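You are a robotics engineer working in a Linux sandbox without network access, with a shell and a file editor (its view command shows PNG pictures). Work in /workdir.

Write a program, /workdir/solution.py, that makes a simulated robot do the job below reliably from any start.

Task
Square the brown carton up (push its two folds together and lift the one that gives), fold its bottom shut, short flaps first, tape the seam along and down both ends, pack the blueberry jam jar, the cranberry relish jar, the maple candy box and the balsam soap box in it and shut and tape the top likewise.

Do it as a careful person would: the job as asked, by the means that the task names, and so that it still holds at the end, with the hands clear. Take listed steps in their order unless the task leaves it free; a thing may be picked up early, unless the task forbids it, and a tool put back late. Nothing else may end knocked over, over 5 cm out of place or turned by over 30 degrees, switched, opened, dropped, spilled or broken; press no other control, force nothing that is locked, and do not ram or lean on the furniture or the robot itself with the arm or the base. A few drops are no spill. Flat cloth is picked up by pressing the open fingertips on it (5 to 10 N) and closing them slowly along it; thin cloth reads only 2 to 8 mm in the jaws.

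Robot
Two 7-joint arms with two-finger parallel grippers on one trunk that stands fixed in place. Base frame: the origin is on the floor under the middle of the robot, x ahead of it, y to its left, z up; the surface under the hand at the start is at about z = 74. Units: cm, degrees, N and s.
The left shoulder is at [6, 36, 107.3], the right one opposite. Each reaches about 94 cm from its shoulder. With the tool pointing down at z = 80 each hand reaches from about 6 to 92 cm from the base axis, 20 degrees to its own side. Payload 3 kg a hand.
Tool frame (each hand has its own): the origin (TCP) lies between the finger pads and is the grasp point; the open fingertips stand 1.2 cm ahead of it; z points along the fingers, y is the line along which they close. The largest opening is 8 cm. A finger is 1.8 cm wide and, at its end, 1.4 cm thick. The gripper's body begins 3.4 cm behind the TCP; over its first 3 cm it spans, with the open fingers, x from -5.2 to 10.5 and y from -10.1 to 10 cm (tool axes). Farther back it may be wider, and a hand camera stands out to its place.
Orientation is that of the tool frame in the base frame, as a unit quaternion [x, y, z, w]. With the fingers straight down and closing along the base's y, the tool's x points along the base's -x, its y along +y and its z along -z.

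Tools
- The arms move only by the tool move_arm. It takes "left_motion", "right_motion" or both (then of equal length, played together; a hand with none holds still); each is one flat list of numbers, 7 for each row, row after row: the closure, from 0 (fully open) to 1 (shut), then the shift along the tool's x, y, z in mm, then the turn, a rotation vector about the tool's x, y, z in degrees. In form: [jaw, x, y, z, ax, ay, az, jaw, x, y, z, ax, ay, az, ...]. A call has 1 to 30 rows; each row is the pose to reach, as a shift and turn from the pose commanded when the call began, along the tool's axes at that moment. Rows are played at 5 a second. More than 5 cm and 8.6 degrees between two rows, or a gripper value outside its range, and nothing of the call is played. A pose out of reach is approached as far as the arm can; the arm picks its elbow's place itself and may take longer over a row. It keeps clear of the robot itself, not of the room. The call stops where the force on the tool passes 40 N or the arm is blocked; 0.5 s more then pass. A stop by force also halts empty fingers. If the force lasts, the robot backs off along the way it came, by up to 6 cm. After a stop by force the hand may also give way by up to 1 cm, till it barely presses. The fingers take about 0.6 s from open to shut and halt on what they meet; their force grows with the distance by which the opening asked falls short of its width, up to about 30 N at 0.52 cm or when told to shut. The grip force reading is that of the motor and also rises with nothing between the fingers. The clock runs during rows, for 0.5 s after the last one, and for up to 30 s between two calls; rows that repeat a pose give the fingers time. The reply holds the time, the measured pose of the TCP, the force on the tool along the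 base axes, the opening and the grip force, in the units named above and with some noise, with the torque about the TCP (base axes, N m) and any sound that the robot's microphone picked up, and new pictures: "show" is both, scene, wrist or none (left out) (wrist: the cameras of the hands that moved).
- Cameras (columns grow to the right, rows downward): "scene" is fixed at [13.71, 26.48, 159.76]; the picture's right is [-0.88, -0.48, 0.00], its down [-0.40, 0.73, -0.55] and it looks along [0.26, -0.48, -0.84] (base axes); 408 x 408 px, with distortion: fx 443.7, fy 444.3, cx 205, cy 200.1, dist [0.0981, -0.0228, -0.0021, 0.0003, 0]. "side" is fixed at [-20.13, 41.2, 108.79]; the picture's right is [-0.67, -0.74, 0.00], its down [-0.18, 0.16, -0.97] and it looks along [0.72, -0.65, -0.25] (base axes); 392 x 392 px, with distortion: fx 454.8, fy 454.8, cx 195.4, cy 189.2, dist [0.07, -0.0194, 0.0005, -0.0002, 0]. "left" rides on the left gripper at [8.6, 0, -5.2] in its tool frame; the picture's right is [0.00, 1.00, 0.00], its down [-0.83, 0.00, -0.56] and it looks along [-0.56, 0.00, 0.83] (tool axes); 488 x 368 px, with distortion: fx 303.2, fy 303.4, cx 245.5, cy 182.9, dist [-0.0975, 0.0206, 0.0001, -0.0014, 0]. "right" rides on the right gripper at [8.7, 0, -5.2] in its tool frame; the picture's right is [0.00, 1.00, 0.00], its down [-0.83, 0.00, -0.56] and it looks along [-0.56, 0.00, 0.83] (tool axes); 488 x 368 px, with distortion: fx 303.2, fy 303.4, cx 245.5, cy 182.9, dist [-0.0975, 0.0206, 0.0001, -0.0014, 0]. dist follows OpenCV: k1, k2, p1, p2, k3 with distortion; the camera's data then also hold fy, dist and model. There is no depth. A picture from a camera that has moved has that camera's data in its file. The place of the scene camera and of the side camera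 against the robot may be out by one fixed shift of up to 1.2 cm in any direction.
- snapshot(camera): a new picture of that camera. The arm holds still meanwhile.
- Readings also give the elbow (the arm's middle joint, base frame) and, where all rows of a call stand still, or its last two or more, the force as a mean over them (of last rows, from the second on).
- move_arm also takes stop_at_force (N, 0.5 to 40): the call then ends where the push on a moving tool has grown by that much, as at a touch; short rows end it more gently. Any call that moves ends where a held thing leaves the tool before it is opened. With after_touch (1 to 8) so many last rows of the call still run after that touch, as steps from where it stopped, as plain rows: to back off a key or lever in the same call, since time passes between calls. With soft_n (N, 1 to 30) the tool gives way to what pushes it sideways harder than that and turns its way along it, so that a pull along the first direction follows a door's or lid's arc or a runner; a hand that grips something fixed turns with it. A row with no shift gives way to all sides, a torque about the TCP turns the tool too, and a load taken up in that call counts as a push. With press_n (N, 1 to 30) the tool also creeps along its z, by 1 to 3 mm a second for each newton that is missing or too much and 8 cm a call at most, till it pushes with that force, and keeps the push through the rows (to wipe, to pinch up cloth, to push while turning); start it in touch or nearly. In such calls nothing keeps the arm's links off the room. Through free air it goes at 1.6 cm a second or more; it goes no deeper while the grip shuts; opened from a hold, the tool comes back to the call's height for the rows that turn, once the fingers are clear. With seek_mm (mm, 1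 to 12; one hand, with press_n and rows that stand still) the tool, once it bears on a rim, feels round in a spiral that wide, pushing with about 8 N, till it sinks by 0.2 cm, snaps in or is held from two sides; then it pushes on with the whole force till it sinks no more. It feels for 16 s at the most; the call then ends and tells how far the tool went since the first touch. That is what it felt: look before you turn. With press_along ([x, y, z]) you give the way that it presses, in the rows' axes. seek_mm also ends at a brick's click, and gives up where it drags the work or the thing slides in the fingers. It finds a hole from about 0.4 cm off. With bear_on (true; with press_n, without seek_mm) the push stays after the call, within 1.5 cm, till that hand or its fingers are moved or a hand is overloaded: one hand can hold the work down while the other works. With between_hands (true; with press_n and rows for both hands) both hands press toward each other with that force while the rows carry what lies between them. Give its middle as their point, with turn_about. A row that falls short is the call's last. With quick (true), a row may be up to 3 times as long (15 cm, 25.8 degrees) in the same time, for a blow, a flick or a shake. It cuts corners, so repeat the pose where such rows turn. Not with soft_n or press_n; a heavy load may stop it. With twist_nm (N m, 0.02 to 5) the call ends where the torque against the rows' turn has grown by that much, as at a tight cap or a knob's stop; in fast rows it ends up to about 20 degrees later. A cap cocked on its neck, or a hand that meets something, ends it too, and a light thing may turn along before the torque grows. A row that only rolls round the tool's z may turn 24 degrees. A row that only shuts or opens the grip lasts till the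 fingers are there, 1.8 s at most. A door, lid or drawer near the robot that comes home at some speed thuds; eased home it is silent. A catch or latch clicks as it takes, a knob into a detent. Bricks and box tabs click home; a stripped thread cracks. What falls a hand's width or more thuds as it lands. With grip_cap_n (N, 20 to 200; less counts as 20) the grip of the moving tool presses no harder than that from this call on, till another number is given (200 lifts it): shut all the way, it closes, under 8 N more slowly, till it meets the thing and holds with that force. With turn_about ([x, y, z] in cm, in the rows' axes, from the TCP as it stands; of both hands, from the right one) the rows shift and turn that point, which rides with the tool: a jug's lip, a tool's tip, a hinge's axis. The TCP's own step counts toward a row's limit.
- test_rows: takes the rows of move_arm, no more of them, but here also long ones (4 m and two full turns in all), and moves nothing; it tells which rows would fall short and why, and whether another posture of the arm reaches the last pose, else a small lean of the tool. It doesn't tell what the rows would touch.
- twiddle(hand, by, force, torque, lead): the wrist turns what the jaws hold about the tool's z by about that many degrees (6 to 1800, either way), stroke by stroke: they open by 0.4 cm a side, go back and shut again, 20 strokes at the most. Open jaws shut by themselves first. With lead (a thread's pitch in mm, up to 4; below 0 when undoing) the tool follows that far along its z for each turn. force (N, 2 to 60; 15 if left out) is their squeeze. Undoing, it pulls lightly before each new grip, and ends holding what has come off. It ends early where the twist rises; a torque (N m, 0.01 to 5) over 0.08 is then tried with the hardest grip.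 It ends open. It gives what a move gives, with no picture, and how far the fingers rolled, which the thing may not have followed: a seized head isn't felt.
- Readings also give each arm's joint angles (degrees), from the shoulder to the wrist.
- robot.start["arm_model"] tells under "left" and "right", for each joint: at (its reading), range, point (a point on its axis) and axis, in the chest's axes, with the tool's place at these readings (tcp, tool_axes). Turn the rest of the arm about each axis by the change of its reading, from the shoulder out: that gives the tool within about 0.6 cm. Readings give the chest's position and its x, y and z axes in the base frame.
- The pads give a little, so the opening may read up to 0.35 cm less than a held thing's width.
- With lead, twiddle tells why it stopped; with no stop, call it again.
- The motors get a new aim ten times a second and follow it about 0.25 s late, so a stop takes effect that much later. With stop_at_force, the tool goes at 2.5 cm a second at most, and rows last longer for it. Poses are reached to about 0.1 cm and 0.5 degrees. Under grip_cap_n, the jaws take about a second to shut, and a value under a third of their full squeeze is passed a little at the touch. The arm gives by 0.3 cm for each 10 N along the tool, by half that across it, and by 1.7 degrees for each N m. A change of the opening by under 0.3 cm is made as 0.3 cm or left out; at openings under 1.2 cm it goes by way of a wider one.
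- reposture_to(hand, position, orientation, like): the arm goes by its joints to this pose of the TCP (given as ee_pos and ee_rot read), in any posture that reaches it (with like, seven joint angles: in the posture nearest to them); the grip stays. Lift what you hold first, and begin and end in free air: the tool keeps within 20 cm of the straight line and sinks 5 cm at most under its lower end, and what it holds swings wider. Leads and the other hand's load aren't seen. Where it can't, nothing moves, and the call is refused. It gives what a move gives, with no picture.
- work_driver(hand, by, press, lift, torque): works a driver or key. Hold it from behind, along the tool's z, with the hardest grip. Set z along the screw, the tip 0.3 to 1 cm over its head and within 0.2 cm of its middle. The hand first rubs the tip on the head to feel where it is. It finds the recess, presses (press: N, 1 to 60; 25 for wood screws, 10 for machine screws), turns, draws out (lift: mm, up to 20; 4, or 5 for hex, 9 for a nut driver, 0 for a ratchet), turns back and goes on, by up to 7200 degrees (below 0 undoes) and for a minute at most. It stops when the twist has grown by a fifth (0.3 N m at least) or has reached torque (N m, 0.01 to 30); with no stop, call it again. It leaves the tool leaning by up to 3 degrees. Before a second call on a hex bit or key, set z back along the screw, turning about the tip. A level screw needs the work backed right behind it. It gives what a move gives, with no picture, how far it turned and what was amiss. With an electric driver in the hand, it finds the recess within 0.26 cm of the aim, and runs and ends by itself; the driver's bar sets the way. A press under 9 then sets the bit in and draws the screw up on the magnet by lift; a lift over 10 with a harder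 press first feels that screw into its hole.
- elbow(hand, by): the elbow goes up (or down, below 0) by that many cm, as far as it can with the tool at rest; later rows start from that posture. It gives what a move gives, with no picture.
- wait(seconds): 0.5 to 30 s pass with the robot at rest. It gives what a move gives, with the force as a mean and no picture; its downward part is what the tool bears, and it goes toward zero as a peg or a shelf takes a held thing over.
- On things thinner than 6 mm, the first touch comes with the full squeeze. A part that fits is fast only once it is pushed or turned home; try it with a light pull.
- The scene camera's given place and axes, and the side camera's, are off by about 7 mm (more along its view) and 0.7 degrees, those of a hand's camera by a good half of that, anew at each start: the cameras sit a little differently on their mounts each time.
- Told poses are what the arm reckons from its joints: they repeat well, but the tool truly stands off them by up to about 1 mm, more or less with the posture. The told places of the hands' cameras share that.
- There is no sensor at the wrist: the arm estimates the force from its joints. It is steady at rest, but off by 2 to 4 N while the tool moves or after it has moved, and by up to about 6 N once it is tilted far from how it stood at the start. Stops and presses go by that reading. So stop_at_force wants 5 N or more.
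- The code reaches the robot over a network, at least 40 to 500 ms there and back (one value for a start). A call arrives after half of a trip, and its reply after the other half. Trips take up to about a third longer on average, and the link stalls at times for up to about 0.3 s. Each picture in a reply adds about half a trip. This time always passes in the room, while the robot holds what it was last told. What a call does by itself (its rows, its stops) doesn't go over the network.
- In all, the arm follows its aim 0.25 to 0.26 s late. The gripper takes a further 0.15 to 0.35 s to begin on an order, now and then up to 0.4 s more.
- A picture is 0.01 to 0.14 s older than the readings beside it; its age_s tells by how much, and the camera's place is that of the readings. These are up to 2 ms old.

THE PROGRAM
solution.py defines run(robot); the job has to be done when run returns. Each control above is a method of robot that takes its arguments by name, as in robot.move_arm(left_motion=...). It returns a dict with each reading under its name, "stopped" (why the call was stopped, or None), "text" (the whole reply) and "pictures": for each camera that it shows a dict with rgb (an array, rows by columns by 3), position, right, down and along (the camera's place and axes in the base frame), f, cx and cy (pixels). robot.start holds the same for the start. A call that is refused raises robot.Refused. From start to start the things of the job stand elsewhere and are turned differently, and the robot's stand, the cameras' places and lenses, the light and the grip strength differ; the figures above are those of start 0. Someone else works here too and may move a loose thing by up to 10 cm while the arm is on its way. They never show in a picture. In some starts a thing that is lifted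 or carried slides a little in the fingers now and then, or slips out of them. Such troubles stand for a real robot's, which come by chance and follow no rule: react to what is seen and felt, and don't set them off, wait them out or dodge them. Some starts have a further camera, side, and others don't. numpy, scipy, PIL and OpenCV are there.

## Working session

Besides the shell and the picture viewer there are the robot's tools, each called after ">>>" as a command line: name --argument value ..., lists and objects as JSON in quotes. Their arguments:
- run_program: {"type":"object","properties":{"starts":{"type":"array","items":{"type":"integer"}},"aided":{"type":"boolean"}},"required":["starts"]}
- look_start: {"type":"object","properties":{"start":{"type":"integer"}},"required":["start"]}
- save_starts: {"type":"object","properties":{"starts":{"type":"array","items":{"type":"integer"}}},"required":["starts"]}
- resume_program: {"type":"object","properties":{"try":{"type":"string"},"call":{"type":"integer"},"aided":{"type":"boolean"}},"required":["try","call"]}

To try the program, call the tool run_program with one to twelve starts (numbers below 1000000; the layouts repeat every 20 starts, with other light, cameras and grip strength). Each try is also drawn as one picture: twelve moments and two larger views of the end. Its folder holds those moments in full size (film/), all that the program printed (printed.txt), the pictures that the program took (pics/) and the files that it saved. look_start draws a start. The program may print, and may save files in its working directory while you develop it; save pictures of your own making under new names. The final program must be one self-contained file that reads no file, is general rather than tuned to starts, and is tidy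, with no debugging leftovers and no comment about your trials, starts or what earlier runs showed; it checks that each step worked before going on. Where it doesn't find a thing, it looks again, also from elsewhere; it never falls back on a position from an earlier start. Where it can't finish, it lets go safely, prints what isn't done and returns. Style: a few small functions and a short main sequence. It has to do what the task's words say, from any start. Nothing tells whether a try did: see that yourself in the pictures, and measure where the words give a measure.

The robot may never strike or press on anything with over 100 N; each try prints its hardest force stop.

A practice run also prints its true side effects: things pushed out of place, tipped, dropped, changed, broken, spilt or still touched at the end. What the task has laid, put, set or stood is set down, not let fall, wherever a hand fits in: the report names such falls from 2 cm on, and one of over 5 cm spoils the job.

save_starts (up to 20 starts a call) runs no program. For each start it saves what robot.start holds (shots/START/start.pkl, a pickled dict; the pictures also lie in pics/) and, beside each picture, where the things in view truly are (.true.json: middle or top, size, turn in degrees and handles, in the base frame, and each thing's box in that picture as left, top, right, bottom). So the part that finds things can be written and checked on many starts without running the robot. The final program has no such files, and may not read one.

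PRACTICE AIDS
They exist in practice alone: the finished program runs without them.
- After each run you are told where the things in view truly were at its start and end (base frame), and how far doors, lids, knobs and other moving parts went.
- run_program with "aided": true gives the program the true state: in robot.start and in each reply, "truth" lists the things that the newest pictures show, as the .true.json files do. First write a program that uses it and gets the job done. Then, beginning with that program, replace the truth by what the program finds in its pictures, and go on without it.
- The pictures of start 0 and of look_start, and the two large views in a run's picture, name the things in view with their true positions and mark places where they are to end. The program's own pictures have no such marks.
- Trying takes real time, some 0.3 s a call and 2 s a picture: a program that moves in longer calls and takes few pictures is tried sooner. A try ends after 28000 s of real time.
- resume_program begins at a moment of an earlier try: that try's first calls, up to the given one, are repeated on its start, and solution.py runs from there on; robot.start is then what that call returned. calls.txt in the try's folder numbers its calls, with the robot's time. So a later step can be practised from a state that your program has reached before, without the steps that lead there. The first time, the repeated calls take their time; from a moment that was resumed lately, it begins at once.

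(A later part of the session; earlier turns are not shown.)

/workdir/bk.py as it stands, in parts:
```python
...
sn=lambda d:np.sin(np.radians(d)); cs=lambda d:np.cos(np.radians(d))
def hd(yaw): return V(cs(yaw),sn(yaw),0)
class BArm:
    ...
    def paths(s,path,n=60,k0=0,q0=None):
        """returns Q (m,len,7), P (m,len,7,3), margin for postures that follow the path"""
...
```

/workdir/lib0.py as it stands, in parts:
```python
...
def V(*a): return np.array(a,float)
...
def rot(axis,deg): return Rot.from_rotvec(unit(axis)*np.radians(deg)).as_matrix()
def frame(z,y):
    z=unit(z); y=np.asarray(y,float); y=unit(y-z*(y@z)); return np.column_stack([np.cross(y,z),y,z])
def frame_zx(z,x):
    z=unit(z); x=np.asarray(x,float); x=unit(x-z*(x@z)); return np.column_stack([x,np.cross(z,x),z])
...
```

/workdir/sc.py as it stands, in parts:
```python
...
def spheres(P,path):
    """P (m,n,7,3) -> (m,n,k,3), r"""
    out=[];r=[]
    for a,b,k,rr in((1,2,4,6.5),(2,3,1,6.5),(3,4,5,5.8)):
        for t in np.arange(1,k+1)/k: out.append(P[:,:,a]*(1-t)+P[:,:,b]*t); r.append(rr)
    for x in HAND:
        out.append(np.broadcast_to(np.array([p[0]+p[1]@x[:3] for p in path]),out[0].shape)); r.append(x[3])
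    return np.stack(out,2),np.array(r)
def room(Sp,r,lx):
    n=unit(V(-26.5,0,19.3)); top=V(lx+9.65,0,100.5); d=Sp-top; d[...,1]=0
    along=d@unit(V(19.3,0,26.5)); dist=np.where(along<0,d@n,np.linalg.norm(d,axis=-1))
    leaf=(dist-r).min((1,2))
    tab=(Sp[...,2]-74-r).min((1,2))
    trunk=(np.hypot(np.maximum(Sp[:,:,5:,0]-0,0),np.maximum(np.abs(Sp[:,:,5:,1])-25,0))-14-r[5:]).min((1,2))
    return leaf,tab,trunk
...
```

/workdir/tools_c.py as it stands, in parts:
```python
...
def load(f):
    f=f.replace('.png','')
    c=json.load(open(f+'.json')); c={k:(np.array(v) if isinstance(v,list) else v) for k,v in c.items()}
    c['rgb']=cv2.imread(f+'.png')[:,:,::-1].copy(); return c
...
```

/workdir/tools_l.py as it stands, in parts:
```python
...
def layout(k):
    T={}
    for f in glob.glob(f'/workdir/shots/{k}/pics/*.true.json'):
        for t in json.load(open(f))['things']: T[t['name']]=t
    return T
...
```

View /workdir/tmp/a.png

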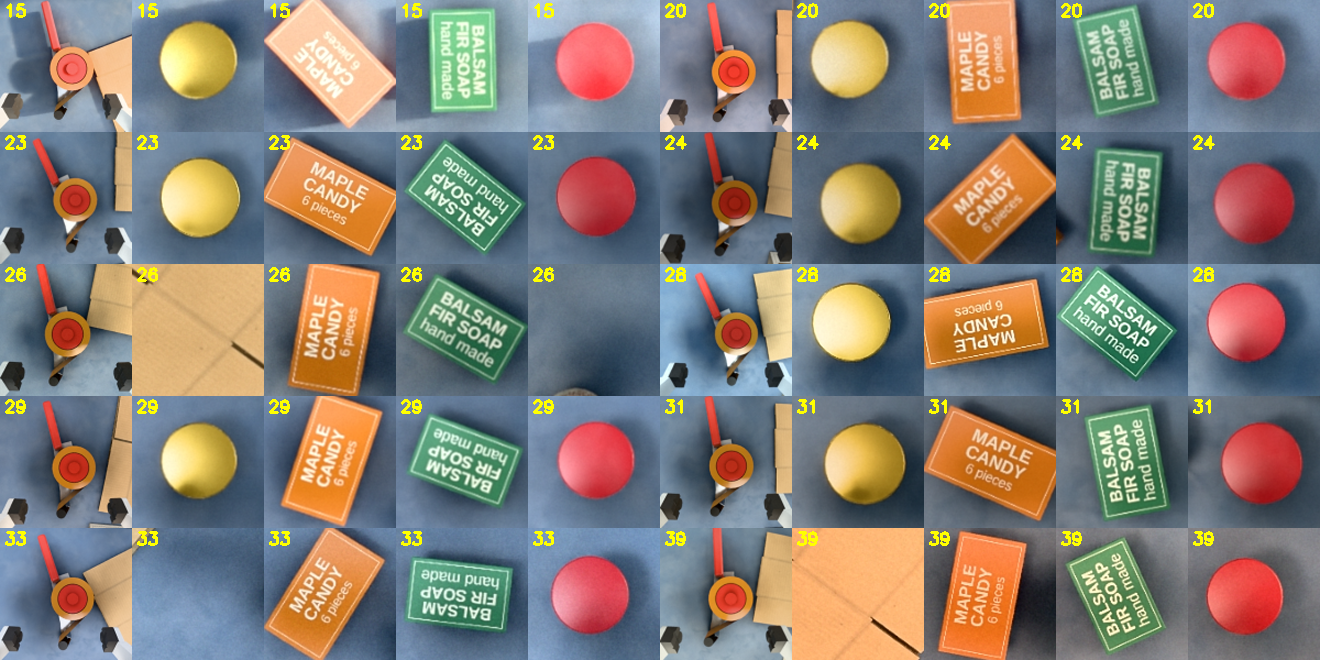

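```bash
mkdir -p /workdir/src; cd /workdir; cat > src/p0.py <<'E'
"""Sets a flat carton up, tapes its bottom, packs four goods in it and tapes its top.

Units are cm, degrees and N, in the robot's base frame.
"""
from collections import namedtuple

import cv2
import numpy as np
from scipy.spatial.transform import Rotation

X, Y, Z = np.eye(3)
HANDS = ('left', 'right')
SIDE = {'left': -1, 'right': 1}     # the end of the carton that each hand works at
TABLE = 74.0


class Trouble(Exception):
    """A step did not work."""


# ---------------------------------------------------------------- geometry

def vec(*values):
    return np.array(values, float)


def sin(angle):
    return np.sin(np.radians(angle))


def cos(angle):
    return np.cos(np.radians(angle))


def wrap(angle, period=360):
    return (angle + period / 2) % period - period / 2


def norm(v):
    return float(np.linalg.norm(v))


def heading(yaw):
    return vec(cos(yaw), sin(yaw), 0)


def at_height(point, z):
    return vec(point[0], point[1], z)


def turn(axis, angle):
    return Rotation.from_rotvec(axis / norm(axis) * np.radians(angle)).as_matrix()


def rotvec(R):
    return np.degrees(Rotation.from_matrix(R).as_rotvec())


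def tool_axes(z, x):
    """The orientation with the fingers along z and the camera's side toward x."""
    z = z / norm(z)
    y = np.cross(z, x)
    y /= norm(y)
    return np.column_stack([np.cross(y, z), y, z])


def pitched(yaw, pitch=0):
    """Fingers down, the camera's side toward yaw and raised by pitch."""
    return tool_axes(heading(yaw) * sin(pitch) - Z * cos(pitch), heading(yaw))

E
cat > src/p1.py <<'E'

# ---------------------------------------------------------------- vision

class View:
    """A picture with its camera and its colour masks."""

    def __init__(self, picture):
        self.eye = vec(*picture['position'])
        self.axes = np.column_stack([picture[k] for k in ('right', 'down', 'along')])
        self.focal = vec(picture['f'], picture['fy'])
        self.middle = vec(picture['cx'], picture['cy'])
        self.dist = vec(*picture['dist'])
        rgb = cv2.GaussianBlur(picture['rgb'].astype(np.float32) / 255, (0, 0), 0.8)
        hue, sat, self.light = cv2.split(cv2.cvtColor(rgb, cv2.COLOR_RGB2HSV))
        hue = (hue + 60) % 360 - 60
        masks = {'warm': (hue > 12) & (hue < 75) & (sat > 0.05),
                 'red': (hue > -30) & (hue < 14) & (sat > 0.22),
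                 'green': (hue > 65) & (hue < 180) & (sat > 0.1),
                 'table': (hue > 175) & (hue < 270) & (sat > 0.06)}
        self.masks = {k: cv2.morphologyEx(m.astype(np.float32), cv2.MORPH_CLOSE, np.ones((5, 5)))
                      for k, m in masks.items()}
        self.masks['table'] = masks['table'].astype(np.float32)
        self.masks['not red'] = 1 - self.masks['red']

    def pixels(self, points):
        local = (points - self.eye) @ self.axes
        flat = np.clip(local[..., :2] / np.maximum(local[..., 2:], 1e-3), -1.5, 1.5)
        x, y = flat[..., 0], flat[..., 1]
        k1, k2, p1, p2, k3 = self.dist
        r = x * x + y * y
        gain = 1 + r * (k1 + r * (k2 + r * k3))
        bent = np.stack([x * gain + 2 * p1 * x * y + p2 * (r + 2 * x * x),
                         y * gain + 2 * p2 * x * y + p1 * (r + 2 * y * y)], -1)
        return (bent * self.focal + self.middle).astype(np.float32)

    def sample(self, image, points):
        """The image's values at a table of points in space; 0 outside the picture."""
        return cv2.remap(image, self.pixels(points), None, cv2.INTER_LINEAR)


# An outline has rows of x, y, z and the outward normal's x, y, in the thing's own frame.
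Shape = namedtuple('Shape', 'outline colour around')


def disc(radius, z, x=0, y=0):
    return np.array([(x + radius * cos(a), y + radius * sin(a), z, cos(a), sin(a)) for a in range(0, 360, 15)])


def oblong(length, width, z, x=0, y=0):
    ends = [(x + s * length / 2, y + k * width, z, s, 0) for s in (-1, 1) for k in np.linspace(-0.4, 0.4, 7)]
    sides = [(x + k * length, y + s * width / 2, z, 0, s) for s in (-1, 1) for k in np.linspace(-0.44, 0.44, 9)]
    return np.array(ends + sides)


def placed(points, poses):
    """Points of a thing in the base frame, for each pose (x, y, yaw, shear)."""
    x, y, yaw, shear = (poses[:, i, None] for i in range(4))
    u = np.stack([cos(yaw), sin(yaw), 0 * yaw], -1)
    v = np.stack([-sin(yaw + shear), cos(yaw + shear), 0 * yaw], -1)
    return np.stack([x, y, 0 * x], -1) + u * points[:, :1] + v * points[:, 1:2] + Z * points[:, 2:3]


def match(views, shape, poses, margin):
    """For each pose, the share of the outline with the thing's colour inside and its surroundings' outside."""
    step = np.c_[shape.outline[:, 3:], np.zeros(len(shape.outline))] * margin
    inside, outside = placed(shape.outline[:, :3] - step, poses), placed(shape.outline[:, :3] + step, poses)
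    seen = [v.sample(cv2.GaussianBlur(v.masks[shape.colour], (0, 0), 1.5), inside)
            * v.sample(cv2.GaussianBlur(v.masks[shape.around], (0, 0), 1.5), outside) for v in views]
    return np.max(seen, 0).mean(1)


def fit(views, shape, guess, spread):
    """The pose within about spread of guess that matches best, and how well it matches."""
    random = np.random.default_rng(0)
    size = np.abs(shape.outline[:, :2]).max()
    poses = guess + random.uniform(-1, 1, (20000, 4)) * spread
    for margin in np.geomspace(min(size / 3, 3), 0.25, 9):
        best = poses[np.argsort(-match(views, shape, poses, margin))[:40]]
        scatter = np.minimum(spread, vec(1, 1, 60 / size, 60 / size) * margin / 2)
        poses = best.repeat(30, 0) + random.normal(size=(1200, 4)) * scatter * random.random((1200, 1))
    return best[0], match(views, shape, best[:1], 0.5)[0]

E
cat > v1.py <<'E'
import pickle,glob,time
exec(open('src/p0.py').read()+open('src/p1.py').read())
np.set_printoptions(precision=2,suppress=True,linewidth=170)
SH={'blueberry jam jar':Shape(disc(2.7,79.6),'warm','table'),'cranberry relish jar':Shape(disc(2.7,79.6),'red','table'),
'maple candy box':Shape(oblong(9,5,77),'warm','table'),'balsam soap box':Shape(oblong(7.5,4.8,77),'green','table'),
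'brown carton':Shape(oblong(37.2,26.3,74.9),'warm','table'),
'red tape gun':Shape(np.r_[disc(3.6,79.7,3.65,0.9),oblong(13,2.2,78,-8.8,-1.8)],'red','not red')}
for d in sorted(glob.glob('runs/044_*')):
    log,T=pickle.load(open(d+'/views.pkl','rb')); print(d)
    sv=[View(c) for h,t,c,p,R in log if t=='survey']
    for n,s in SH.items():
        t=T[n]; tp=vec(*t['centre'][:2],t['yaw'],0)
        if n=='brown carton': tp[:2]+=7.5*heading(t['yaw'])[:2]
        t0=time.time(); p,q=fit(sv,s,vec(50,-15,0,0),vec(32,55,180,0)); dt=time.time()-t0
        def err(p):
            e=p-tp; e[2]=0 if 'jar' in n else wrap(e[2],360 if 'gun' in n else 180); return e[:3]
        o=f'  {n[:8]} {err(p)} {q:.2f}'
        for h,tag,c,_,_ in log:
            if tag==n or (tag in('A','B') and 'carton' in n) or (tag=='gun' and 'gun' in n):
                p2,q=fit([View(c)],s,tp,vec(3,3,20,0)); o+=f' | {h[0]}{tag[0]} {err(p2)} {q:.2f}'
        print(o)
print(dt)
E
python3 v1.py
```

```text
runs/044_start15
  blueberr [-0.24 -0.13  0.  ] 0.79 | lb [-0.05 -0.    0.  ] 1.00
  cranberr [-0.08 -0.26  0.  ] 0.72 | lc [-0.02  0.02  0.  ] 1.00
  maple ca [ 0.13 -0.13 -0.87] 0.65 | lm [ 0.05 -0.07 -0.54] 0.76
  balsam s [0.05 0.01 0.75] 0.71 | lb [-0.1   0.06  0.21] 1.00
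  brown ca [-0.74 -0.01 -0.52] 0.65 | rA [-0.43 -0.42  0.1 ] 0.83 | rB [-0.34  0.33 -0.07] 0.74 | lB [ 0.03 -0.16 -0.11] 0.73 | lA [-0.03 -0.14 -0.2 ] 0.78
  red tape [-0.46 -0.31  0.09] 0.81 | rg [-0.44 -0.38 -0.61] 0.81
runs/044_start20
  blueberr [-1.06  0.71  0.  ] 0.61 | lb [-0.36 -0.36  0.  ] 1.00
  cranberr [-0.53 -0.43  0.  ] 0.97 | lc [-0.38 -0.33  0.  ] 1.00
  maple ca [-0.35 -0.6   0.41] 0.66 | lm [-0.39 -0.33  0.28] 1.00
  balsam s [-0.28 -0.48 -0.19] 0.95 | lb [-0.38 -0.37 -0.13] 1.00
  brown ca [-0.21  0.09  0.49] 0.76 | rA [ 0.06  0.21 -0.53] 0.79 | rB [ 0.33 -0.34  0.77] 0.70 | lB [-0.59  0.13  0.52] 0.83 | lA [-0.61 -0.39  0.14] 0.90
  red tape [0.16 0.34 1.05] 0.77 | rg [ 0.08  0.21 -0.19] 0.89
runs/044_start23
  blueberr [-0.   -0.04  0.  ] 0.79 | lb [0.09 0.07 0.  ] 1.00
  cranberr [-0.04 -0.15  0.  ] 0.95 | lc [0.05 0.09 0.  ] 1.00
  maple ca [ 0.24  0.46 -0.72] 0.73 | lm [ 0.05  0.05 -0.73] 1.00
  balsam s [ 0.17 -0.05 -0.92] 0.92 | lb [ 0.08  0.11 -0.72] 1.00
  brown ca [ 0.03 -0.23  0.32] 0.82 | rA [ 0.03 -0.45  0.46] 0.80 | rB [-0.06 -0.23  0.61] 0.75 | lB [ 0.12 -0.28  0.4 ] 0.73 | lA [ 0.1  -0.18  0.37] 0.83
  red tape [-0.06 -0.14  0.47] 0.80 | rg [-0.13 -0.25 -0.52] 0.92
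runs/044_start24
  blueberr [ 0.69 -0.07  0.  ] 0.96 | lb [0.51 0.02 0.  ] 1.00
  cranberr [0.88 0.02 0.  ] 0.70 | lc [0.56 0.   0.  ] 1.00
  maple ca [0.57 0.27 0.07] 0.75 | lm [ 0.55  0.02 -1.  ] 0.99
  balsam s [ 0.76 -0.   -0.33] 0.88 | lb [ 0.51  0.07 -0.3 ] 1.00
  brown ca [ 0.37  0.07 -0.5 ] 0.85 | rA [0.64 0.42 1.56] 0.53 | rB [-0.14  0.64 -0.93] 0.47 | lB [ 0.49 -0.27  1.8 ] 0.53 | lA [ 0.83 -0.09  0.35] 0.78
  red tape [0.25 0.12 1.54] 0.77 | rg [0.15 0.29 1.02] 0.86
runs/044_start26
  blueberr [-17.05   0.48   0.  ] 0.57 | lb [ 0.58 -0.88  0.  ] 0.00
  cranberr [-21.49 -71.63   0.  ] 0.40 | lc [ 0.11 -0.02  0.  ] 0.81
  maple ca [-0.81  0.56  0.66] 0.54 | lm [-0.09  0.13 -0.03] 0.93
  balsam s [0.1  0.37 0.09] 0.73 | lb [ 0.09 -0.01  0.79] 1.00
  brown ca [0.16 0.2  1.59] 0.52 | rA [ 0.08 -0.09  0.76] 0.48 | rB [0.94 0.22 2.28] 0.48 | lB [0.51 0.21 1.98] 0.54 | lA [-0.09  0.39 -0.52] 0.50
  red tape [-0.08  0.24  1.11] 0.56 | rg [-0.44  0.45 -0.29] 0.85
runs/044_start28
  blueberr [-0.36 -0.58  0.  ] 0.76 | lb [-0.33 -0.53  0.  ] 1.00
  cranberr [-0.45 -0.65  0.  ] 0.91 | lc [-0.31 -0.56  0.  ] 1.00
  maple ca [-0.03 -0.66 -0.24] 0.84 | lm [-0.3  -0.65  0.28] 1.00
  balsam s [-0.26 -0.73  0.4 ] 0.96 | lb [-0.34 -0.58  0.45] 1.00
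  brown ca [ 0.05 -0.2   1.01] 0.76 | rA [ 0.19 -0.05  0.72] 0.80 | rB [ 0.01 -0.3   0.94] 0.79 | lB [-0.57  0.06  0.41] 0.76 | lA [-0.28 -0.77  0.2 ] 0.86
  red tape [0.22 0.39 0.01] 0.91 | rg [ 0.31  0.14 -0.12] 0.94
runs/044_start29
  blueberr [-0.25 -0.32  0.  ] 0.97 | lb [ 0.09 -0.2   0.  ] 1.00
  cranberr [-0.27 -0.66  0.  ] 0.50 | lc [ 0.06 -0.15  0.  ] 1.00
  maple ca [ 0.42 -0.23  0.28] 0.84 | lm [ 0.01 -0.12  0.35] 1.00
  balsam s [ 0.16 -0.58  0.03] 0.92 | lb [ 0.04 -0.11  0.09] 1.00
  brown ca [ 0.41 -0.04  0.18] 0.78 | rA [0.66 0.08 0.08] 0.89 | rB [ 0.53 -0.31  0.11] 0.80 | lB [ 0.46 -0.15 -0.6 ] 0.69 | lA [ 0.45 -0.21 -0.68] 0.69
  red tape [0.47 0.07 0.53] 0.92 | rg [0.45 0.09 0.54] 0.91
runs/044_start31
  blueberr [0.4  0.41 0.  ] 0.95 | lb [0.32 0.38 0.  ] 1.00
  cranberr [0.49 0.62 0.  ] 0.68 | lc [0.3  0.39 0.  ] 1.00
  maple ca [ 0.76 -0.03 -0.71] 0.54 | lm [ 0.44  0.69 -0.54] 0.83
  balsam s [ 0.49 -0.51 -0.15] 0.67 | lb [ 0.31  0.38 -0.44] 1.00
  brown ca [ 0.02  0.05 -0.56] 0.68 | rA [-0.28 -0.46 -0.33] 0.80 | rB [-0.48 -0.03 -0.57] 0.74 | lB [-0.01  0.22 -1.54] 0.52 | lA [ 0.01  0.27 -1.06] 0.64
  red tape [-0.15 -0.26 -0.11] 0.93 | rg [-0.11 -0.28  0.02] 0.87
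runs/044_start33
  blueberr [-18.86  -0.49   0.  ] 0.47 | lb [-0.01 -0.51  0.  ] 1.00
  cranberr [-0.11 -0.24  0.  ] 0.82 | lc [ 0.23 -0.3   0.  ] 1.00
  maple ca [ 0.6   0.81 -0.17] 0.67 | lm [ 0.15 -0.35 -0.13] 1.00
  balsam s [ 0.12 -0.02 -0.74] 0.98 | lb [ 0.16 -0.25 -0.88] 1.00
  brown ca [ 0.52 -0.68  0.02] 0.82 | rA [ 0.53 -0.6   0.05] 0.80 | rB [-0.48 -0.42  0.09] 0.71 | lB [-0.17 -0.38  0.24] 0.69 | lA [ 0.04 -0.44  0.22] 0.77
  red tape [ 0.17 -0.16  0.56] 0.80 | rg [ 0.33 -0.43 -0.81] 0.89
runs/044_start39
  blueberr [-20.21 -40.     0.  ] 0.41 | lb [-0.48 -0.84  0.  ] 0.20
  cranberr [-18.33 -68.22   0.  ] 0.42 | lc [ 0.25 -0.56  0.  ] 0.10
  maple ca [ -2.72 -42.92 -89.44] 0.48 | lm [ 0.36 -0.47 -1.84] 0.17
  balsam s [ 0.1  -0.52  0.38] 0.21 | lb [ 1.06 -0.16  0.7 ] 0.24
  brown ca [-0.74 -0.44  0.08] 0.63 | rA [-0.65 -0.61 -0.35] 0.69 | rB [-0.72  0.57 -0.61] 0.59 | lB [-0.98 -0.56 -1.3 ] 0.27 | lA [-0.79 -0.43 -1.06] 0.22
  red tape [-0.11 -0.45  2.35] 0.74 | rg [-0.11 -0.26  0.66] 0.86
1.0361554622650146
```

```bash
cd /workdir; cat bk.py; cat sc5.py | head -50; python3 - <<'E'
from tools_l import layout
for k in range(20):
    T=layout(k)
    print(k,{n.split()[-2][:4]:(t['centre'][:2],t['yaw']) for n,t in T.items() if 'size' in t and 'centre' in t})
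E
```

```text
import numpy as np,pickle
from scipy.spatial.transform import Rotation as Rot
exec(open('/workdir/lib0.py').read().split('class Rig')[0])
sn=lambda d:np.sin(np.radians(d)); cs=lambda d:np.cos(np.radians(d))
def hd(yaw): return V(cs(yaw),sn(yaw),0)
class BArm:
    def __init__(s,start,h):
        m=start['arm_model'][h]; c=np.array(start['chest position']); s.h=h
        s.at=np.array(m['at']); s.ax=np.array([unit(a) for a in m['axis']]); s.pt=np.array(m['point'])+c
        s.lo,s.hi=np.array(m['range']).T; s.tcp=np.array(m['tcp'])+c; s.T=np.array(m['tool_axes']).T
        s.K=[np.cross(np.eye(3),a) for a in s.ax]
    def fk(s,q):
        n=len(q); R=np.tile(np.eye(3),(n,1,1)); p=np.zeros((n,3)); A=np.zeros((n,7,3)); P=A.copy(); d=np.radians(q-s.at)[:,:,None,None]
        for i,K in enumerate(s.K):
            A[:,i]=R@s.ax[i]; P[:,i]=R@s.pt[i]+p
            R=R@(np.eye(3)+np.sin(d[:,i])*K+(1-np.cos(d[:,i]))*(K@K)); p=P[:,i]-R@s.pt[i]
        return R@s.tcp+p,R@s.T,A,P
    def ik(s,p,R,q,n=40,mid=0.3):
        for it in range(n+1):
            p0,R0,A,P=s.fk(q)
            e=np.c_[p-p0,20*Rot.from_matrix(R@R0.transpose(0,2,1)).as_rotvec()]
            if it==n: break
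            Jt=np.concatenate([np.cross(A,p0[:,None]-P),20*A],2); J=Jt.transpose(0,2,1); Ji=Jt@np.linalg.inv(J@Jt+0.3*np.eye(6))
            dq=(Ji@e[:,:,None])[:,:,0]
            if it<n-3:
                g=-mid*3*((2*q-s.lo-s.hi)/(s.hi-s.lo))**7; dq+=g-(Ji@(J@g[:,:,None]))[:,:,0]
            dq*=np.minimum(1,0.4/np.maximum(np.abs(dq).max(1,keepdims=True),1e-9))
            q=np.clip(q+np.degrees(dq),s.lo,s.hi)
        return q,np.linalg.norm(e,axis=1),P
    def paths(s,path,n=60,k0=0,q0=None):
        """returns Q (m,len,7), P (m,len,7,3), margin for postures that follow the path"""
        q=s.lo+(0.1+0.8*np.random.default_rng(0).random((n,7)))*(s.hi-s.lo); q[:,0]*=0.6
        if q0 is not None: q=np.array([q0],float)
        q,e,P=s.ik(*path[k0][:2],q,30); q=q[e<0.2]
        if not len(q): return None
        Q=np.zeros((len(q),len(path),7)); PP=np.zeros((len(q),len(path),7,3)); ok=np.ones(len(q),bool)
        for idx in(range(k0,len(path)),range(k0,-1,-1)):
            x=q
            for i in idx:
                x0=x; x,e,P=s.ik(*path[i][:2],x,6,0.1); ok&=(e<0.3)&(np.abs(x-x0).max(1)<45); Q[:,i]=x; PP[:,i]=P
        if not ok.any(): return None
        Q=Q[ok]; return Q,PP[ok],np.minimum(Q-s.lo,s.hi-Q).min((1,2))
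S=pickle.load(open('/workdir/shots/14/start.pkl','rb')); BA={h:BArm(S,h) for h in('left','right')}
def best(h,path,k0=0,zel=98,n=60):
    r=BA[h].paths(path,n,k0)
    if r is None: return -1,None,None
    Q,P,m=r; sg=1 if h=='left' else -1
    ok=(P[:,:,3,2].min(1)>zel)&((sg*P[:,:,3,1]).min(1)>14)&(P[:,:,4,2].min(1)>84)
    if not ok.any(): return -2,None,None
    i=np.argmax(np.where(ok,m,-9)); return m[i],Q[i],P[i]
def gunpath(c,dy,ztop,flip,beta,gx=-4):
    d=hd(dy); out=[]
    for s_,z,ph in [(-12.6,-5,90),(-12.6,-2,90),(-12.6,1.2,85),(-8,1.2,75),(-4,1.2,65),(0,1.2,55),(4,1.2,45),(8,1.2,37),(12.6,1.2,30),(12.6,-2,30),(12.6,-5,30),(12.6,-5,45),(12.6,-5,60)]:
        xg=-(cs(ph)*d+sn(ph)*Z); yg=cs(ph)*Z-sn(ph)*d; zg=np.cross(xg,yg)
        p=V(*c,ztop)+d*s_+Z*z-(14.15-gx)*xg+3.35*yg
        out.append((p,frame(-zg*cs(beta)+xg*sn(beta),yg*flip)))
    return out
from sc import *
def rollpose(b,h,a,beta,z,sign,cam=1,hg=7.0,gap=0):
    n=-SG[h]*b.u; w=rot(b.u,sign*a)@-Z*cam
    R=frame_zx(n*cs(beta)+w*sn(beta),w*cs(beta)-n*sn(beta)); e=-0.9*np.sign(beta)
    return (b.c+Z*z-n*(11.35+gap)+w*e-R@V(e,0,1.2),R,0)
def rollpath(b,h,sign,cam,b0=25,b1=-18):
    W=[(0,b0,85.7),(0,b0,88),(0,b0/2,90)]+[(a,0,91) for a in range(0,181,20)]+[(180,b1/2,88),(180,b1,84),(180,b1,81)]
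    return [rollpose(b,h,a,be*cam,z,sign,cam) for a,be,z in W]
if __name__=='__main__':
  for c,yaw in(((44,-26),-112),((42,-14),-115),((49,-34),-90),((44,-20),-90)):
    b=Box(c,yaw,0); print(c,yaw)
    for h in H:
      for sign in(1,-1):
        path=rollpath(b,h,sign,1); r=BA[h].paths(path,80,7)
        if r is None: print(h,sign,None); continue
        Q,P,m=r; Sp,rr=spheres(P,path); lf,tb,tk=room(Sp,rr,72)
        sc=np.minimum(np.minimum(m/2,lf),np.minimum(tb+5,tk)); i=sc.argmax()
        print(h,sign,'m %.0f leaf %.0f tab %.1f trunk %.0f'%(m[i],lf[i],tb[i],tk[i]),Q[i,0].round(),Q[i,-1].round(),P[i,0,3].round(),'wz',P[i,:,4,2].min().round())
0 {'brow': ([43.0, -19.0], -90.0), 'jam': ([52.2, -3.2], -174.0), 'reli': ([48.5, 9.6], 71.0), 'cand': ([40.1, 0.4], -177.0), 'soap': ([35.4, 9.4], -167.0), 'cart': ([77.0, -26.5], -90.0)}
1 {'jam': ([59.3, 10.3], 61.0), 'reli': ([57.9, 22.2], -40.0), 'cand': ([43.4, 9.3], 104.0), 'soap': ([40.8, 21.1], 179.0), 'tape': ([47.3, -52.2], 12.0), 'cart': ([82.2, -12.3], -91.0)}
2 {'brow': ([39.1, -18.5], -86.0), 'jam': ([52.7, 1.0], -85.0), 'reli': ([53.7, 10.1], -114.0), 'cand': ([37.0, 1.6], -63.0), 'soap': ([38.6, 13.9], 29.0), 'cart': ([74.6, -19.8], -94.0), 'tape': ([43.6, -54.6], 22.0)}
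3 {'jam': ([50.2, -1.8], -100.0), 'reli': ([47.2, 15.4], -37.0), 'cand': ([37.0, 0.2], 63.0), 'soap': ([34.6, 12.6], -128.0), 'cart': ([74.0, -33.3], -82.0), 'tape': ([42.7, -59.9], 25.0)}
4 {'brow': ([40.5, -11.3], -101.0), 'jam': ([51.6, 14.1], 64.0), 'reli': ([51.6, 25.6], -179.0), 'cand': ([40.8, 9.9], 135.0), 'soap': ([36.6, 19.6], -4.0), 'cart': ([72.4, -17.2], -97.0)}
5 {'brow': ([44.5, -11.2], -97.0), 'jam': ([49.2, 14.5], 161.0), 'reli': ([54.5, 26.2], -32.0), 'cand': ([31.3, 10.1], 90.0), 'soap': ([37.1, 24.2], 124.0), 'cart': ([74.6, -16.4], -97.0)}
6 {'brow': ([61.3, -20.5], -106.0), 'jam': ([73.5, 4.1], 84.0), 'reli': ([73.7, 13.9], -109.0), 'cand': ([60.0, 3.6], 170.0), 'soap': ([55.7, 18.0], 60.0)}
7 {'brow': ([42.2, -9.6], -81.0), 'jam': ([52.5, 7.7], -65.0), 'reli': ([51.5, 16.5], -77.0), 'cand': ([31.8, 8.7], 148.0), 'soap': ([42.6, 13.1], -65.0), 'cart': ([77.0, -21.6], -100.0)}
8 {'brow': ([41.9, -14.9], -80.0), 'jam': ([57.8, 3.3], -20.0), 'reli': ([55.2, 12.6], 150.0), 'cand': ([39.0, 4.0], -80.0), 'soap': ([45.0, 17.3], 51.0), 'tape': ([48.0, -50.4], 24.0), 'cart': ([82.2, -13.7], -100.0)}
9 {'brow': ([38.8, -10.1], -11.0), 'jam': ([50.5, 13.7], -41.0), 'reli': ([53.7, 30.1], 58.0), 'cand': ([32.8, 12.5], 161.0), 'soap': ([39.4, 24.3], -111.0), 'tape': ([45.2, -37.3], 14.0), 'cart': ([77.7, -10.6], -97.0)}
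10 {'brow': ([43.0, -14.0], -90.0), 'jam': ([50.8, 2.1], 144.0), 'reli': ([54.1, 17.2], -132.0), 'cand': ([37.2, 3.5], 136.0), 'soap': ([32.2, 15.3], 59.0), 'cart': ([77.0, -21.5], -90.0)}
11 {'brow': ([48.0, -4.0], -90.0), 'jam': ([52.2, 15.1], 102.0), 'reli': ([53.1, 24.0], -40.0), 'cand': ([36.0, 18.7], 67.0), 'soap': ([43.7, 29.7], -169.0), 'cart': ([82.0, -11.5], -90.0)}
12 {'brow': ([48.3, -18.5], -91.0), 'jam': ([58.9, 3.1], -84.0), 'reli': ([53.5, 14.2], -173.0), 'cand': ([38.9, -0.7], -167.0), 'soap': ([41.1, 15.6], -128.0), 'cart': ([78.5, -17.0], -76.0)}
13 {'brow': ([41.9, -29.7], -62.0), 'jam': ([59.5, -5.6], -173.0), 'reli': ([56.8, 9.3], -96.0), 'cand': ([38.3, -6.7], 148.0), 'soap': ([43.2, 3.9], -96.0), 'tape': ([46.7, -63.8], 19.0)}
14 {'brow': ([47.6, -17.6], -94.0), 'jam': ([63.4, 6.1], 159.0), 'reli': ([64.2, 14.7], -90.0), 'cand': ([42.0, 3.3], -137.0), 'soap': ([44.9, 17.2], -153.0)}
15 {'brow': ([48.3, -14.9], -69.0), 'jam': ([56.4, 11.4], -106.0), 'reli': ([52.5, 21.4], 79.0), 'cand': ([42.3, 9.9], -136.0), 'soap': ([40.4, 23.8], 1.0)}
16 {'brow': ([44.4, -17.5], -93.0), 'jam': ([59.0, -2.4], 32.0), 'reli': ([56.4, 17.1], -167.0), 'cand': ([44.2, 0.7], -15.0), 'soap': ([47.0, 11.8], -48.0), 'cart': ([82.0, -26.5], -90.0)}
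17 {'brow': ([50.9, -10.3], -104.0), 'jam': ([52.6, 10.0], -164.0), 'reli': ([59.3, 26.6], -134.0), 'cand': ([40.5, 9.2], -102.0), 'soap': ([44.3, 22.0], 72.0)}
18 {'brow': ([43.0, -14.0], -90.0), 'jam': ([47.3, 7.7], 122.0), 'reli': ([54.3, 16.1], 85.0), 'cand': ([31.4, 5.7], -172.0), 'soap': ([31.8, 14.7], 115.0), 'cart': ([77.0, -21.5], -90.0), 'tape': ([44.5, -54.5], 10.0)}
19 {'brow': ([54.5, -25.5], -100.0), 'jam': ([60.2, -6.7], 143.0), 'reli': ([58.0, 5.1], 168.0), 'cand': ([42.6, -2.1], 170.0), 'soap': ([43.2, 7.8], -155.0), 'tape': ([52.5, -60.6], 2.0)}
```

```bash
cd /workdir; cat sc.py; cat > sc7.py <<'E'
from sc import *
def path(Cxy,yaw,P0=58,end=None):
    u=hd(yaw); tt=np.cross(Z,u); C=V(*Cxy,74); up=cs(85)*u+sn(85)*Z
    grip=C-11*u+0.35*Z+up*12.0-u*0.17-tt*11.8
    R=frame_zx(sn(P0)*tt-cs(P0)*up,-tt*cs(P0)-up*sn(P0)); mid=C+Z*7.85
    E=V(end or Cxy[0],Cxy[1],74)
    def at(ga,lift=0.4):
        M=rot(u,-ga); return (E*ga/90+C*(1-ga/90)+Z*(7.85*cs(ga)+13.2*sn(ga)+lift)+M@(grip-mid),M@R)
    return [(grip-R[:,2]*5+Z*5,R),(grip-R[:,2]*5,R),(grip,R)]+[at(a) for a in range(0,91,15)]
if __name__=='__main__':
  print(BA['left'].pt,BA['left'].tcp)
  for P0 in (58,):
   for yaw in(-90,-102):
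    for cy in(-20,-8):
      for cx in(43,47,53):
        p=path((cx,cy),yaw,P0); r=BA['left'].paths(p,60,2)
        if r is None: print(P0,yaw,cy,cx,None); continue
        Q,P,m=r; Sp,rr=spheres(P,p); lf,tb,tk=room(Sp,rr,90)
        sc=np.minimum(np.minimum(m/2,lf),np.minimum(tb+5,tk)); i=sc.argmax()
        print(P0,yaw,cy,cx,'m %.0f tab %.1f trunk %.0f'%(m[i],tb[i],tk[i]),Q[i,0].round(),Q[i,-1].round(),P[i,0,3].round(),P[i,0,4].round())
E
python3 sc7.py; cat runs/019_start14/printed.txt | head -20 | cut -c1-260
```

```text
from bk import *
exec(open('/workdir/eb2.py').read())
H=('left','right'); SG={'left':-1,'right':1}
HAND=np.array([[0,-7.5,-6.5,3.2],[0,-2.5,-6.5,3.2],[0,2.5,-6.5,3.2],[0,7.5,-6.5,3.2],[9,0,-6,2.5],[-3.5,0,-5,2],[0,0,-12,4.8],[0,0,-17,4.8],[0,0,-23,4.8]])
def spheres(P,path):
    """P (m,n,7,3) -> (m,n,k,3), r"""
    out=[];r=[]
    for a,b,k,rr in((1,2,4,6.5),(2,3,1,6.5),(3,4,5,5.8)):
        for t in np.arange(1,k+1)/k: out.append(P[:,:,a]*(1-t)+P[:,:,b]*t); r.append(rr)
    for x in HAND:
        out.append(np.broadcast_to(np.array([p[0]+p[1]@x[:3] for p in path]),out[0].shape)); r.append(x[3])
    return np.stack(out,2),np.array(r)
def room(Sp,r,lx):
    n=unit(V(-26.5,0,19.3)); top=V(lx+9.65,0,100.5); d=Sp-top; d[...,1]=0
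    along=d@unit(V(19.3,0,26.5)); dist=np.where(along<0,d@n,np.linalg.norm(d,axis=-1))
    leaf=(dist-r).min((1,2))
    tab=(Sp[...,2]-74-r).min((1,2))
    trunk=(np.hypot(np.maximum(Sp[:,:,5:,0]-0,0),np.maximum(np.abs(Sp[:,:,5:,1])-25,0))-14-r[5:]).min((1,2))
    return leaf,tab,trunk
def gpath(b,f0=125):
    W=[(-15,-5.5,f0),(-12.55,-5.5,f0),(-12.55,-3.5,(f0+90)/2),(-12.55,-2,90),(-11,1.2,95),(-8,1.2,95),(-5,1.2,95),(0,1.2,90),(4,1.2,85),(11,1.2,70),(12.2,.6,50),(12.55,-0.3,35),(12.55,-5.5,30),(12.55,-5.5,48),(12.55,-5.5,66),(16,-3,66)]
    return [gun_pose(b,*w) for w in W]
if __name__=='__main__':
    import sys
    from multiprocessing import Pool
    def job(a):
        x,y,d,f0=a; res=[]
        for zt in(92.65,85.45):
            path=gpath(Box((x,y),d,zt),f0); r=BA['right'].paths(path,40,6)
            if r is None: return a,None
            Q,P,m=r; Sp,rr=spheres(P,path); lf,tb,tk=room(Sp,rr,72)
            sc=np.minimum(np.minimum(m/2,lf),np.minimum(tb,tk)); i=sc.argmax(); res.append((sc[i],m[i],lf[i],tk[i],*P[i,1,3]))
        return a,np.array(res)
    A=[(x,y,d,f0) for f0 in(125,95) for d in(120,150,180,210,240,270,300) for x in(36,42,48,54) for y in(-30,-20,-10,0,10)]
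    with Pool() as p: R=p.map(job,A)
    R=dict(R)
    for f0 in(125,95):
      print('f0',f0,' cols y=-30..10 for x=36|42|48|54')
      for d in(120,150,180,210,240,270,300):
        print(d,' | '.join(' '.join('  .' if R[x,y,d,f0] is None else '%3.0f'%R[x,y,d,f0][:,0].min() for y in(-30,-20,-10,0,10)) for x in(36,42,48,54)))
[[  6.    36.   107.31]
 [  6.    36.   107.31]
 [  8.43  35.52 138.81]
 [ 16.33  33.23 138.17]
 [ 52.35  22.76 126.54]
 [ 52.35  22.76 126.54]
 [ 60.8   20.28 115.84]] [ 60.8   20.28 105.84]
58 -90 -20 43 m 24 tab 5.4 trunk -20 [-15. -72. 100. 142.  26.  28.  67.] [-101.  -46.  126.   79.   47.  104.   17.] [-21.  20. 116.] [  8.  -3. 103.]
58 -90 -20 47 m 25 tab 5.4 trunk -20 [-21. -71. 101. 141.  27.  23.  64.] [-109.  -52.  127.   68.   49.  109.   18.] [-19.  17. 116.] [ 11.  -3. 102.]
58 -90 -20 53 m 2 tab 5.4 trunk -1 [  -8.   82.   90.  136. -132.  120.  114.] [ 14.  78.  86.  36. -54. 119.  54.] [ 38.  32. 112.] [ 21.  -3. 109.]
58 -90 -8 43 m 12 tab 5.4 trunk -20 [ -0. -74. 102. 162.  44.  24.  55.] [-96. -34. 119. 100.  37.  97.   7.] [-25.  28. 114.] [  7.   9. 101.]
58 -90 -8 47 m 0 tab 5.4 trunk -7 [ -22.   89.   93.  160. -132.  131.  117.] [-25.  74.  91.  90. -45. 106.  65.] [ 38.  40. 109.] [ 16.   8. 109.]
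58 -90 -8 53 m 3 tab 5.4 trunk -1 [ -30.   83.   92.  156. -134.  119.  113.] [-16.  74.  88.  73. -47. 111.  58.] [ 37.  44. 112.] [ 21.   9. 108.]
58 -102 -20 43 m 3 tab 5.4 trunk -9 [ -12.   82.   91.  151. -134.  119.  113.] [  3.  75.  87.  65. -49. 113.  57.] [ 38.  35. 112.] [ 15.   3. 108.]
58 -102 -20 47 m 5 tab 5.4 trunk -5 [ -17.   79.   90.  149. -135.  111.  110.] [ 11.  75.  84.  47. -51. 118.  49.] [ 38.  37. 113.] [ 19.   3. 108.]
58 -102 -20 53 None
58 -102 -8 43 m 3 tab 5.4 trunk -9 [ -37.   82.   94.  171. -134.  114.  111.] [-21.  70.  88.  90. -44. 108.  55.] [ 36.  48. 112.] [ 15.  15. 108.]
58 -102 -8 47 m 6 tab 5.4 trunk -5 [ -43.   78.   94.  168. -136.  106.  108.] [-16.  70.  85.  80. -45. 111.  50.] [ 34.  51. 114.] [ 19.  15. 108.]
58 -102 -8 53 m 10 tab 5.4 trunk 1 [ -48.   74.   92.  163. -139.   94.  104.] [ -5.  70.  80.  59. -48. 117.  41.] [ 32.  53. 116.] [ 25.  16. 107.]
 babo=0 bato=0 bawa=98 frto=0 lebo=0 leto=0 lewa=82 ribo=-0 rito=-0 riwa=82 ([47.4, -17.9, 74.2], -94.0, 0) ([42.4, -17.5, 81.8], -94.0)
  cand [-23. -72. 109. 145.  33.  15.  59.] [-102.  -56.  118.   69.   53.  113.   10.] 27 [-19.  17. 115.] 15
  cand [  -7.   85.   85.  143. -135.  124.  117.] [  0.  66.  76.  71. -36. 104.  58.] 2 [ 38.  31. 109.] -14
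 t=40.6 | l [31.18 -7.64 95.43] err [0. 0. 0.] 0.0 F[ 1.4 -1.6 -1.4] o2.79 g0.1 | r [ 39.98 -45.   105.02] err [-0.02  0.    0.02] 0.1 F[-1.7 -0.5 -1.4] o6.91 g0.0 [-18, -69, 100, 146, 30, 19, 56] [0, -35, -14, 154, -9, 60, -7]
 t=42.9 | l [31.17 -7.54 89.3 ] err [-0.02  0.07 -0.09] 0.1 F[ 0.9 -0.4  0.6] o2.79 g0.0 | r [ 39.99 -45.   105.03] err [-0.01  0.    0.03] 0.1 F[-1.2 -1.  -1.9] o6.91 g0.0 [-26, -60, 105, 147, -8, 12, 90] [0, -35, -14, 154, -9, 60, -7]
pre babo=0 bato=0 bawa=98 frbo=0 lebo=0 leto=0 lewa=82 ribo=-0 rito=-0 riwa=82 ([47.4, -17.9, 74.2], -94.0, 0) ([42.4, -17.5, 81.8], -94.0)
 t=45.9 | l [36.33 -7.48 86.2 ] err [ 0.03  0.06 -0.04] 0.2 F[ 0.  -1.5  0.9] o2.79 g0.1 | r [ 39.98 -45.01 105.03] err [-0.02 -0.01  0.03] 0.1 F[-0.9 -0.8 -1.8] o6.91 g0.0 [-39, -63, 109, 142, -16, 5, 96] [0, -35, -14, 154, -9, 60, -7]
in babo=0 bato=0 bawa=98 frbo=0 frto=0 lebo=0 leto=0 lewa=82 ribo=-0 riwa=82 ([47.4, -17.9, 74.2], -94.0, 0) ([42.4, -17.5, 81.8], -94.0)
 t=48.9 | l [36.33 -7.48 86.21] err [ 0.03  0.06 -0.03] 0.2 F[ 0.2 -1.9  0.2] o0.33 g25.0 | r [ 39.99 -45.01 105.02] err [-0.01 -0.01  0.02] 0.1 F[-0.9 -0.9 -1.8] o6.91 g0.0 [-39, -62, 109, 142, -16, 5, 96] [0, -35, -14, 154, -9, 60, -7]
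30 t=51.7 | l [38.92 -8.49 97.5 ] err [-0.01  0.01 -0.  ] 0.2 F[ 0.6  0.  -0.2] o0.33 g24.8 | r [ 39.98 -45.02 105.02] err [-0.02 -0.02  0.02] 0.1 F[-1.2 -1.2 -1.8] o6.91 g0.1 [-46, -17, 103, 134, -18, 30, 64] [0, -35, -14, 154, -9, 60, -7]
30 babo=0 bato=0 bawa=96 frbo=0 frto=0 lebo=-1 leto=0 lewa=84 ribo=-0 riwa=84 ([42.6, -18.2, 80.9], -93.0, 30) ([42.1, -18.5, 90.0], -93.0)
60 t=54.2 | l [ 43.71  -9.59 102.14] err [ 0.    0.02 -0.03] 0.3 F[-1.5 -1.4 -0.2] o0.33 g25.0 | r [ 39.98 -45.   105.03] err [-0.02  0.    0.03] 0.1 F[-0.9 -1.1 -2.4] o6.91 g0.0 [-78, -21, 123, 109, 17, 65, 28] [0, -35, -14, 154, -9, 60, -7]
60 babo=0 bato=0 bawa=99 frbo=0 frto=0 lebo=-2 leto=0 lewa=81 ribo=-0 rito=-0 riwa=81 ([39.2, -18.6, 85.6], -91.0, 59) None
90 t=56.9 | l [ 49.08 -10.65  99.38] err [ 0.03  0.12 -0.02] 0.3 F[-2.6 -1.5  0.7] o0.33 g25.1 | r [ 40.01 -45.03 105.01] err [ 0.01 -0.03  0.01] 0.1 F[-0.6 -1.9 -3.3] o6.91 g0.1 [-110, -46, 137, 71, 39, 105, 16] [0, -35, -14, 154, -9, 60, -7]
90 babo=0 bato=0 bawa=106 frbo=0 frto=0 lebo=-1 leto=0 lewa=74 ribo=-0 rito=-0 riwa=74 ([38.2, -19.4, 87.3], -85.0, 89) None
open babo=0 bato=0 bawa=106 frbo=0 frto=0 lebo=-0 leto=0 lewa=74 ribo=-0 rito=-0 riwa=74 ([38.2, -19.4, 87.1], -85.0, 90) None
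free babo=0 bato=0 bawa=106 frbo=0 frto=0 lebo=-0 leto=0 lewa=74 ribo=-0 rito=-0 riwa=74 ([38.2, -19.4, 87.1], -85.0, 90) None
```

```bash
cd /workdir; cat > sc8.py <<'E'
from sc7 import *
F=np.diag([-1,-1,1.])
for flip in(1,):
  for yaw in(-90,-105):
    for cy in(-20,-8):
      for cx in(43,47,53):
        p=[(a,R@F) for a,R in path((cx,cy),yaw,60)]; r=BA['left'].paths(p,80,2)
        if r is None: print(yaw,cy,cx,None); continue
        Q,P,m=r; Sp,rr=spheres(P,p); lf,tb,tk=room(Sp,rr,90)
        sc=np.minimum(np.minimum(m/2,lf),np.minimum(tb+5,tk+12)); i=sc.argmax()
        print(yaw,cy,cx,'m %.0f tab %.1f trunk %.0f'%(m[i],tb[i],tk[i]),Q[i,0].round(),Q[i,-1].round(),P[i,0,3].round(),P[i,0,4].round())
E
python3 sc8.py; ls runs/019_start14/film runs/019_start14/pics | head -40
```

```text
-90 -20 43 m 6 tab 9.8 trunk -12 [-141.  -13. -136.  136.  -81.   70.  -43.] [-158.  -34. -153.   84.    5.   87. -139.] [ 12.  23. 137.] [ 12.  -5. 110.]
-90 -20 47 m 39 tab 9.8 trunk -8 [ 25.  17.  54. 135. -88.  72. -45.] [   5.   51.   55.   73.  -17.   94. -128.] [ 16.  24. 136.] [ 16.  -5. 110.]
-90 -20 53 m 38 tab 9.8 trunk -2 [ 25.  18.  46. 132. -92.  67. -47.] [  16.   61.   47.   46.  -19.  106. -134.] [ 17.  24. 136.] [ 22.  -5. 110.]
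-90 -8 43 m 17 tab 9.8 trunk -12 [105.  -8. -27. 157. -83.  63. -40.] [  83.   30.  -58.  102.   34.   93. -170.] [  9.  32. 140.] [ 12.   6. 110.]
-90 -8 47 m 18 tab 9.8 trunk -8 [-33.  22. 105. 156. -96.  76. -41.] [ -24.   54.   76.   94.  -29.   94. -126.] [ 19.  35. 137.] [ 16.   6. 110.]
-90 -8 53 m 22 tab 9.8 trunk -2 [ -35.   16.   98.  152. -101.   66.  -43.] [ -13.   54.   65.   78.  -27.   99. -133.] [ 17.  34. 138.] [ 22.   7. 110.]
-105 -20 43 m 26 tab 9.8 trunk -8 [ -11.    9.   84.  148. -102.   57.  -44.] [   9.   58.   61.   66.  -28.  103. -136.] [ 13.  29. 138.] [ 17.   2. 110.]
-105 -20 47 m 28 tab 9.8 trunk -4 [  -9.   11.   76.  146. -107.   56.  -45.] [  17.   63.   57.   48.  -30.  111. -142.] [ 15.  29. 138.] [ 21.   2. 110.]
-105 -20 53 None
-105 -8 43 m 7 tab 9.8 trunk -9 [  86.  -18.  -22.  167. -109.   52.  -40.] [  75.   34.  -49.   92.   27.   97. -180.] [  9.  38. 140.] [ 17.  14. 110.]
-105 -8 47 m 1 tab 9.4 trunk -20 [ -10.  -88.  111.  159.  117.   21. -194.] [-105.  -48.  120.   81.   38.  105. -187.] [-24.  23. 106.] [12.  9. 97.]
-105 -8 53 None
runs/019_start14/film:
00_20s.png
01_25s.png
02_25s.png
03_31s.png
04_37s.png
05_43s.png
06_43s.png
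07_49s.png
08_54s.png
09_60s.png
10_60s.png
11_63s.png

runs/019_start14/pics:
018_side.json
018_side.png
019_side.json
019_side.png
025_side.json
025_side.png
026_left.json
026_left.png
028_side.json
028_side.png
029_left.json
029_left.png
033_side.json
033_side.png
036_side.json
036_side.png
038_side.json
038_side.png
042_side.json
042_side.png
044_side.json
044_side.png
```

```bash
cd /workdir; cat runs/*/printed.txt | grep -E '^(TEXT|STOP|REACH)' | sed 's/[-0-9.]\+/N/g' | cut -c1-230 | sort | uniq -c | sort -rn | head -30; head -c 900 runs/044_start20/calls.txt
```

```text
     29 TEXT ['heard: rip']
     16 STOP stopped in row N (left hand): the force on the tool changed by as much as was asked; the commanded pose now lies on the row's line, as far along as the tool got []
     11 TEXT ['left hand out of reach, approached as far as the arm can: row N (row N: the arm is stretched; short by N cm and N degrees)']
     11 REACH ['left hand out of reach, approached as far as the arm can: row N (row N: the arm is stretched; short by N cm and N degrees)']
      8 TEXT ['right hand out of reach, approached as far as the arm can: row N (row N: joint N at its end (N is at the shoulder); short by N cm and N degrees)']
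      6 TEXT ['heard: rip, rip, rip']
      5 TEXT ['heard: snap']
      5 STOP stopped in row N (right hand): the force on the tool passed its limit at N N (the readings are from after the stop); the commanded pose is now the measured one []
      5 STOP stopped in row N (left hand): the force on the tool passed its limit at N N (the readings are from after the stop); the commanded pose is now the measured one []
      4 TEXT ['heard: rip, rip']
      4 TEXT ["right hand out of reach, approached as far as the arm can: row N (row N: the arm would meet the robot's body; short by N cm and N degrees)"]
      3 TEXT ['stops so far: N, the hardest at N N']
      3 TEXT ['right hand out of reach, approached as far as the arm can: row N (row N: the arm would meet the other arm; short by N cm and N degrees)']
      3 TEXT ['left hand out of reach, approached as far as the arm can: row N (row N: joint N at its end (N is at the shoulder); short by N cm and N degrees)']
      2 TEXT ['right hand out of reach, approached as far as the arm can: row N (row N: the arm is stretched; short by N cm and N degrees)']
      2 TEXT ['left hand out of reach, approached as far as the arm can: row N (row N: the arm would meet the other arm; short by N cm and N degrees)']
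      2 REACH ['right hand out of reach, approached as far as the arm can: row N (row N: the arm would meet the other arm; short by N cm and N degrees)']
      1 TEXT ['right hand out of reach, approached as far as the arm can: row N (row N: the arm would meet the other arm; short by N cm and N degrees)', 'the right upper arm leant on something, up to N N']
      1 TEXT ['heard: snap, rip']
      1 TEXT ['heard: rip, rip, rip, rip']
      1 STOP stopped in row N (right hand): the force on the tool passed its limit at N N (the readings are from after the stop); the commanded pose is now the measured one ['stops so far: N, the hardest at N N', 'stopped in row N (right 
      1 STOP stopped in row N (right hand): the force on the tool passed its limit at N N (the readings are from after the stop) (hand on the other arm); the commanded pose is now the measured one []
      1 STOP stopped in row N (right hand): the arm was blocked; the commanded pose is now the measured one ['the right forearm leant on something, up to N N']
      1 STOP stopped in row N (left hand): the force on the tool passed its limit at N N (the readings are from after the stop); the commanded pose is now the measured one ['the right upper arm leant on something, up to N N']
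      1 REACH ['right hand out of reach, approached as far as the arm can: row N (row N: the arm is stretched; short by N cm and N degrees)']
      1 REACH ['left hand out of reach, approached as far as the arm can: row N (row N: the arm would meet the other arm; short by N cm and N degrees)']
1 2.0 s reposture_to
2 2.2 s snapshot
3 4.5 s reposture_to
4 4.7 s snapshot
5 7.1 s move_arm
6 7.3 s snapshot
7 10.7 s move_arm
8 10.9 s snapshot
9 15.2 s move_arm
10 15.4 s snapshot
11 17.0 s move_arm
12 20.2 s move_arm
13 20.4 s snapshot
14 23.1 s move_arm
15 23.3 s snapshot
16 25.7 s move_arm
17 25.9 s snapshot
18 27.3 s move_arm
19 27.6 s snapshot
20 29.0 s move_arm
21 29.2 s snapshot
22 30.6 s move_arm
23 30.9 s snapshot
```

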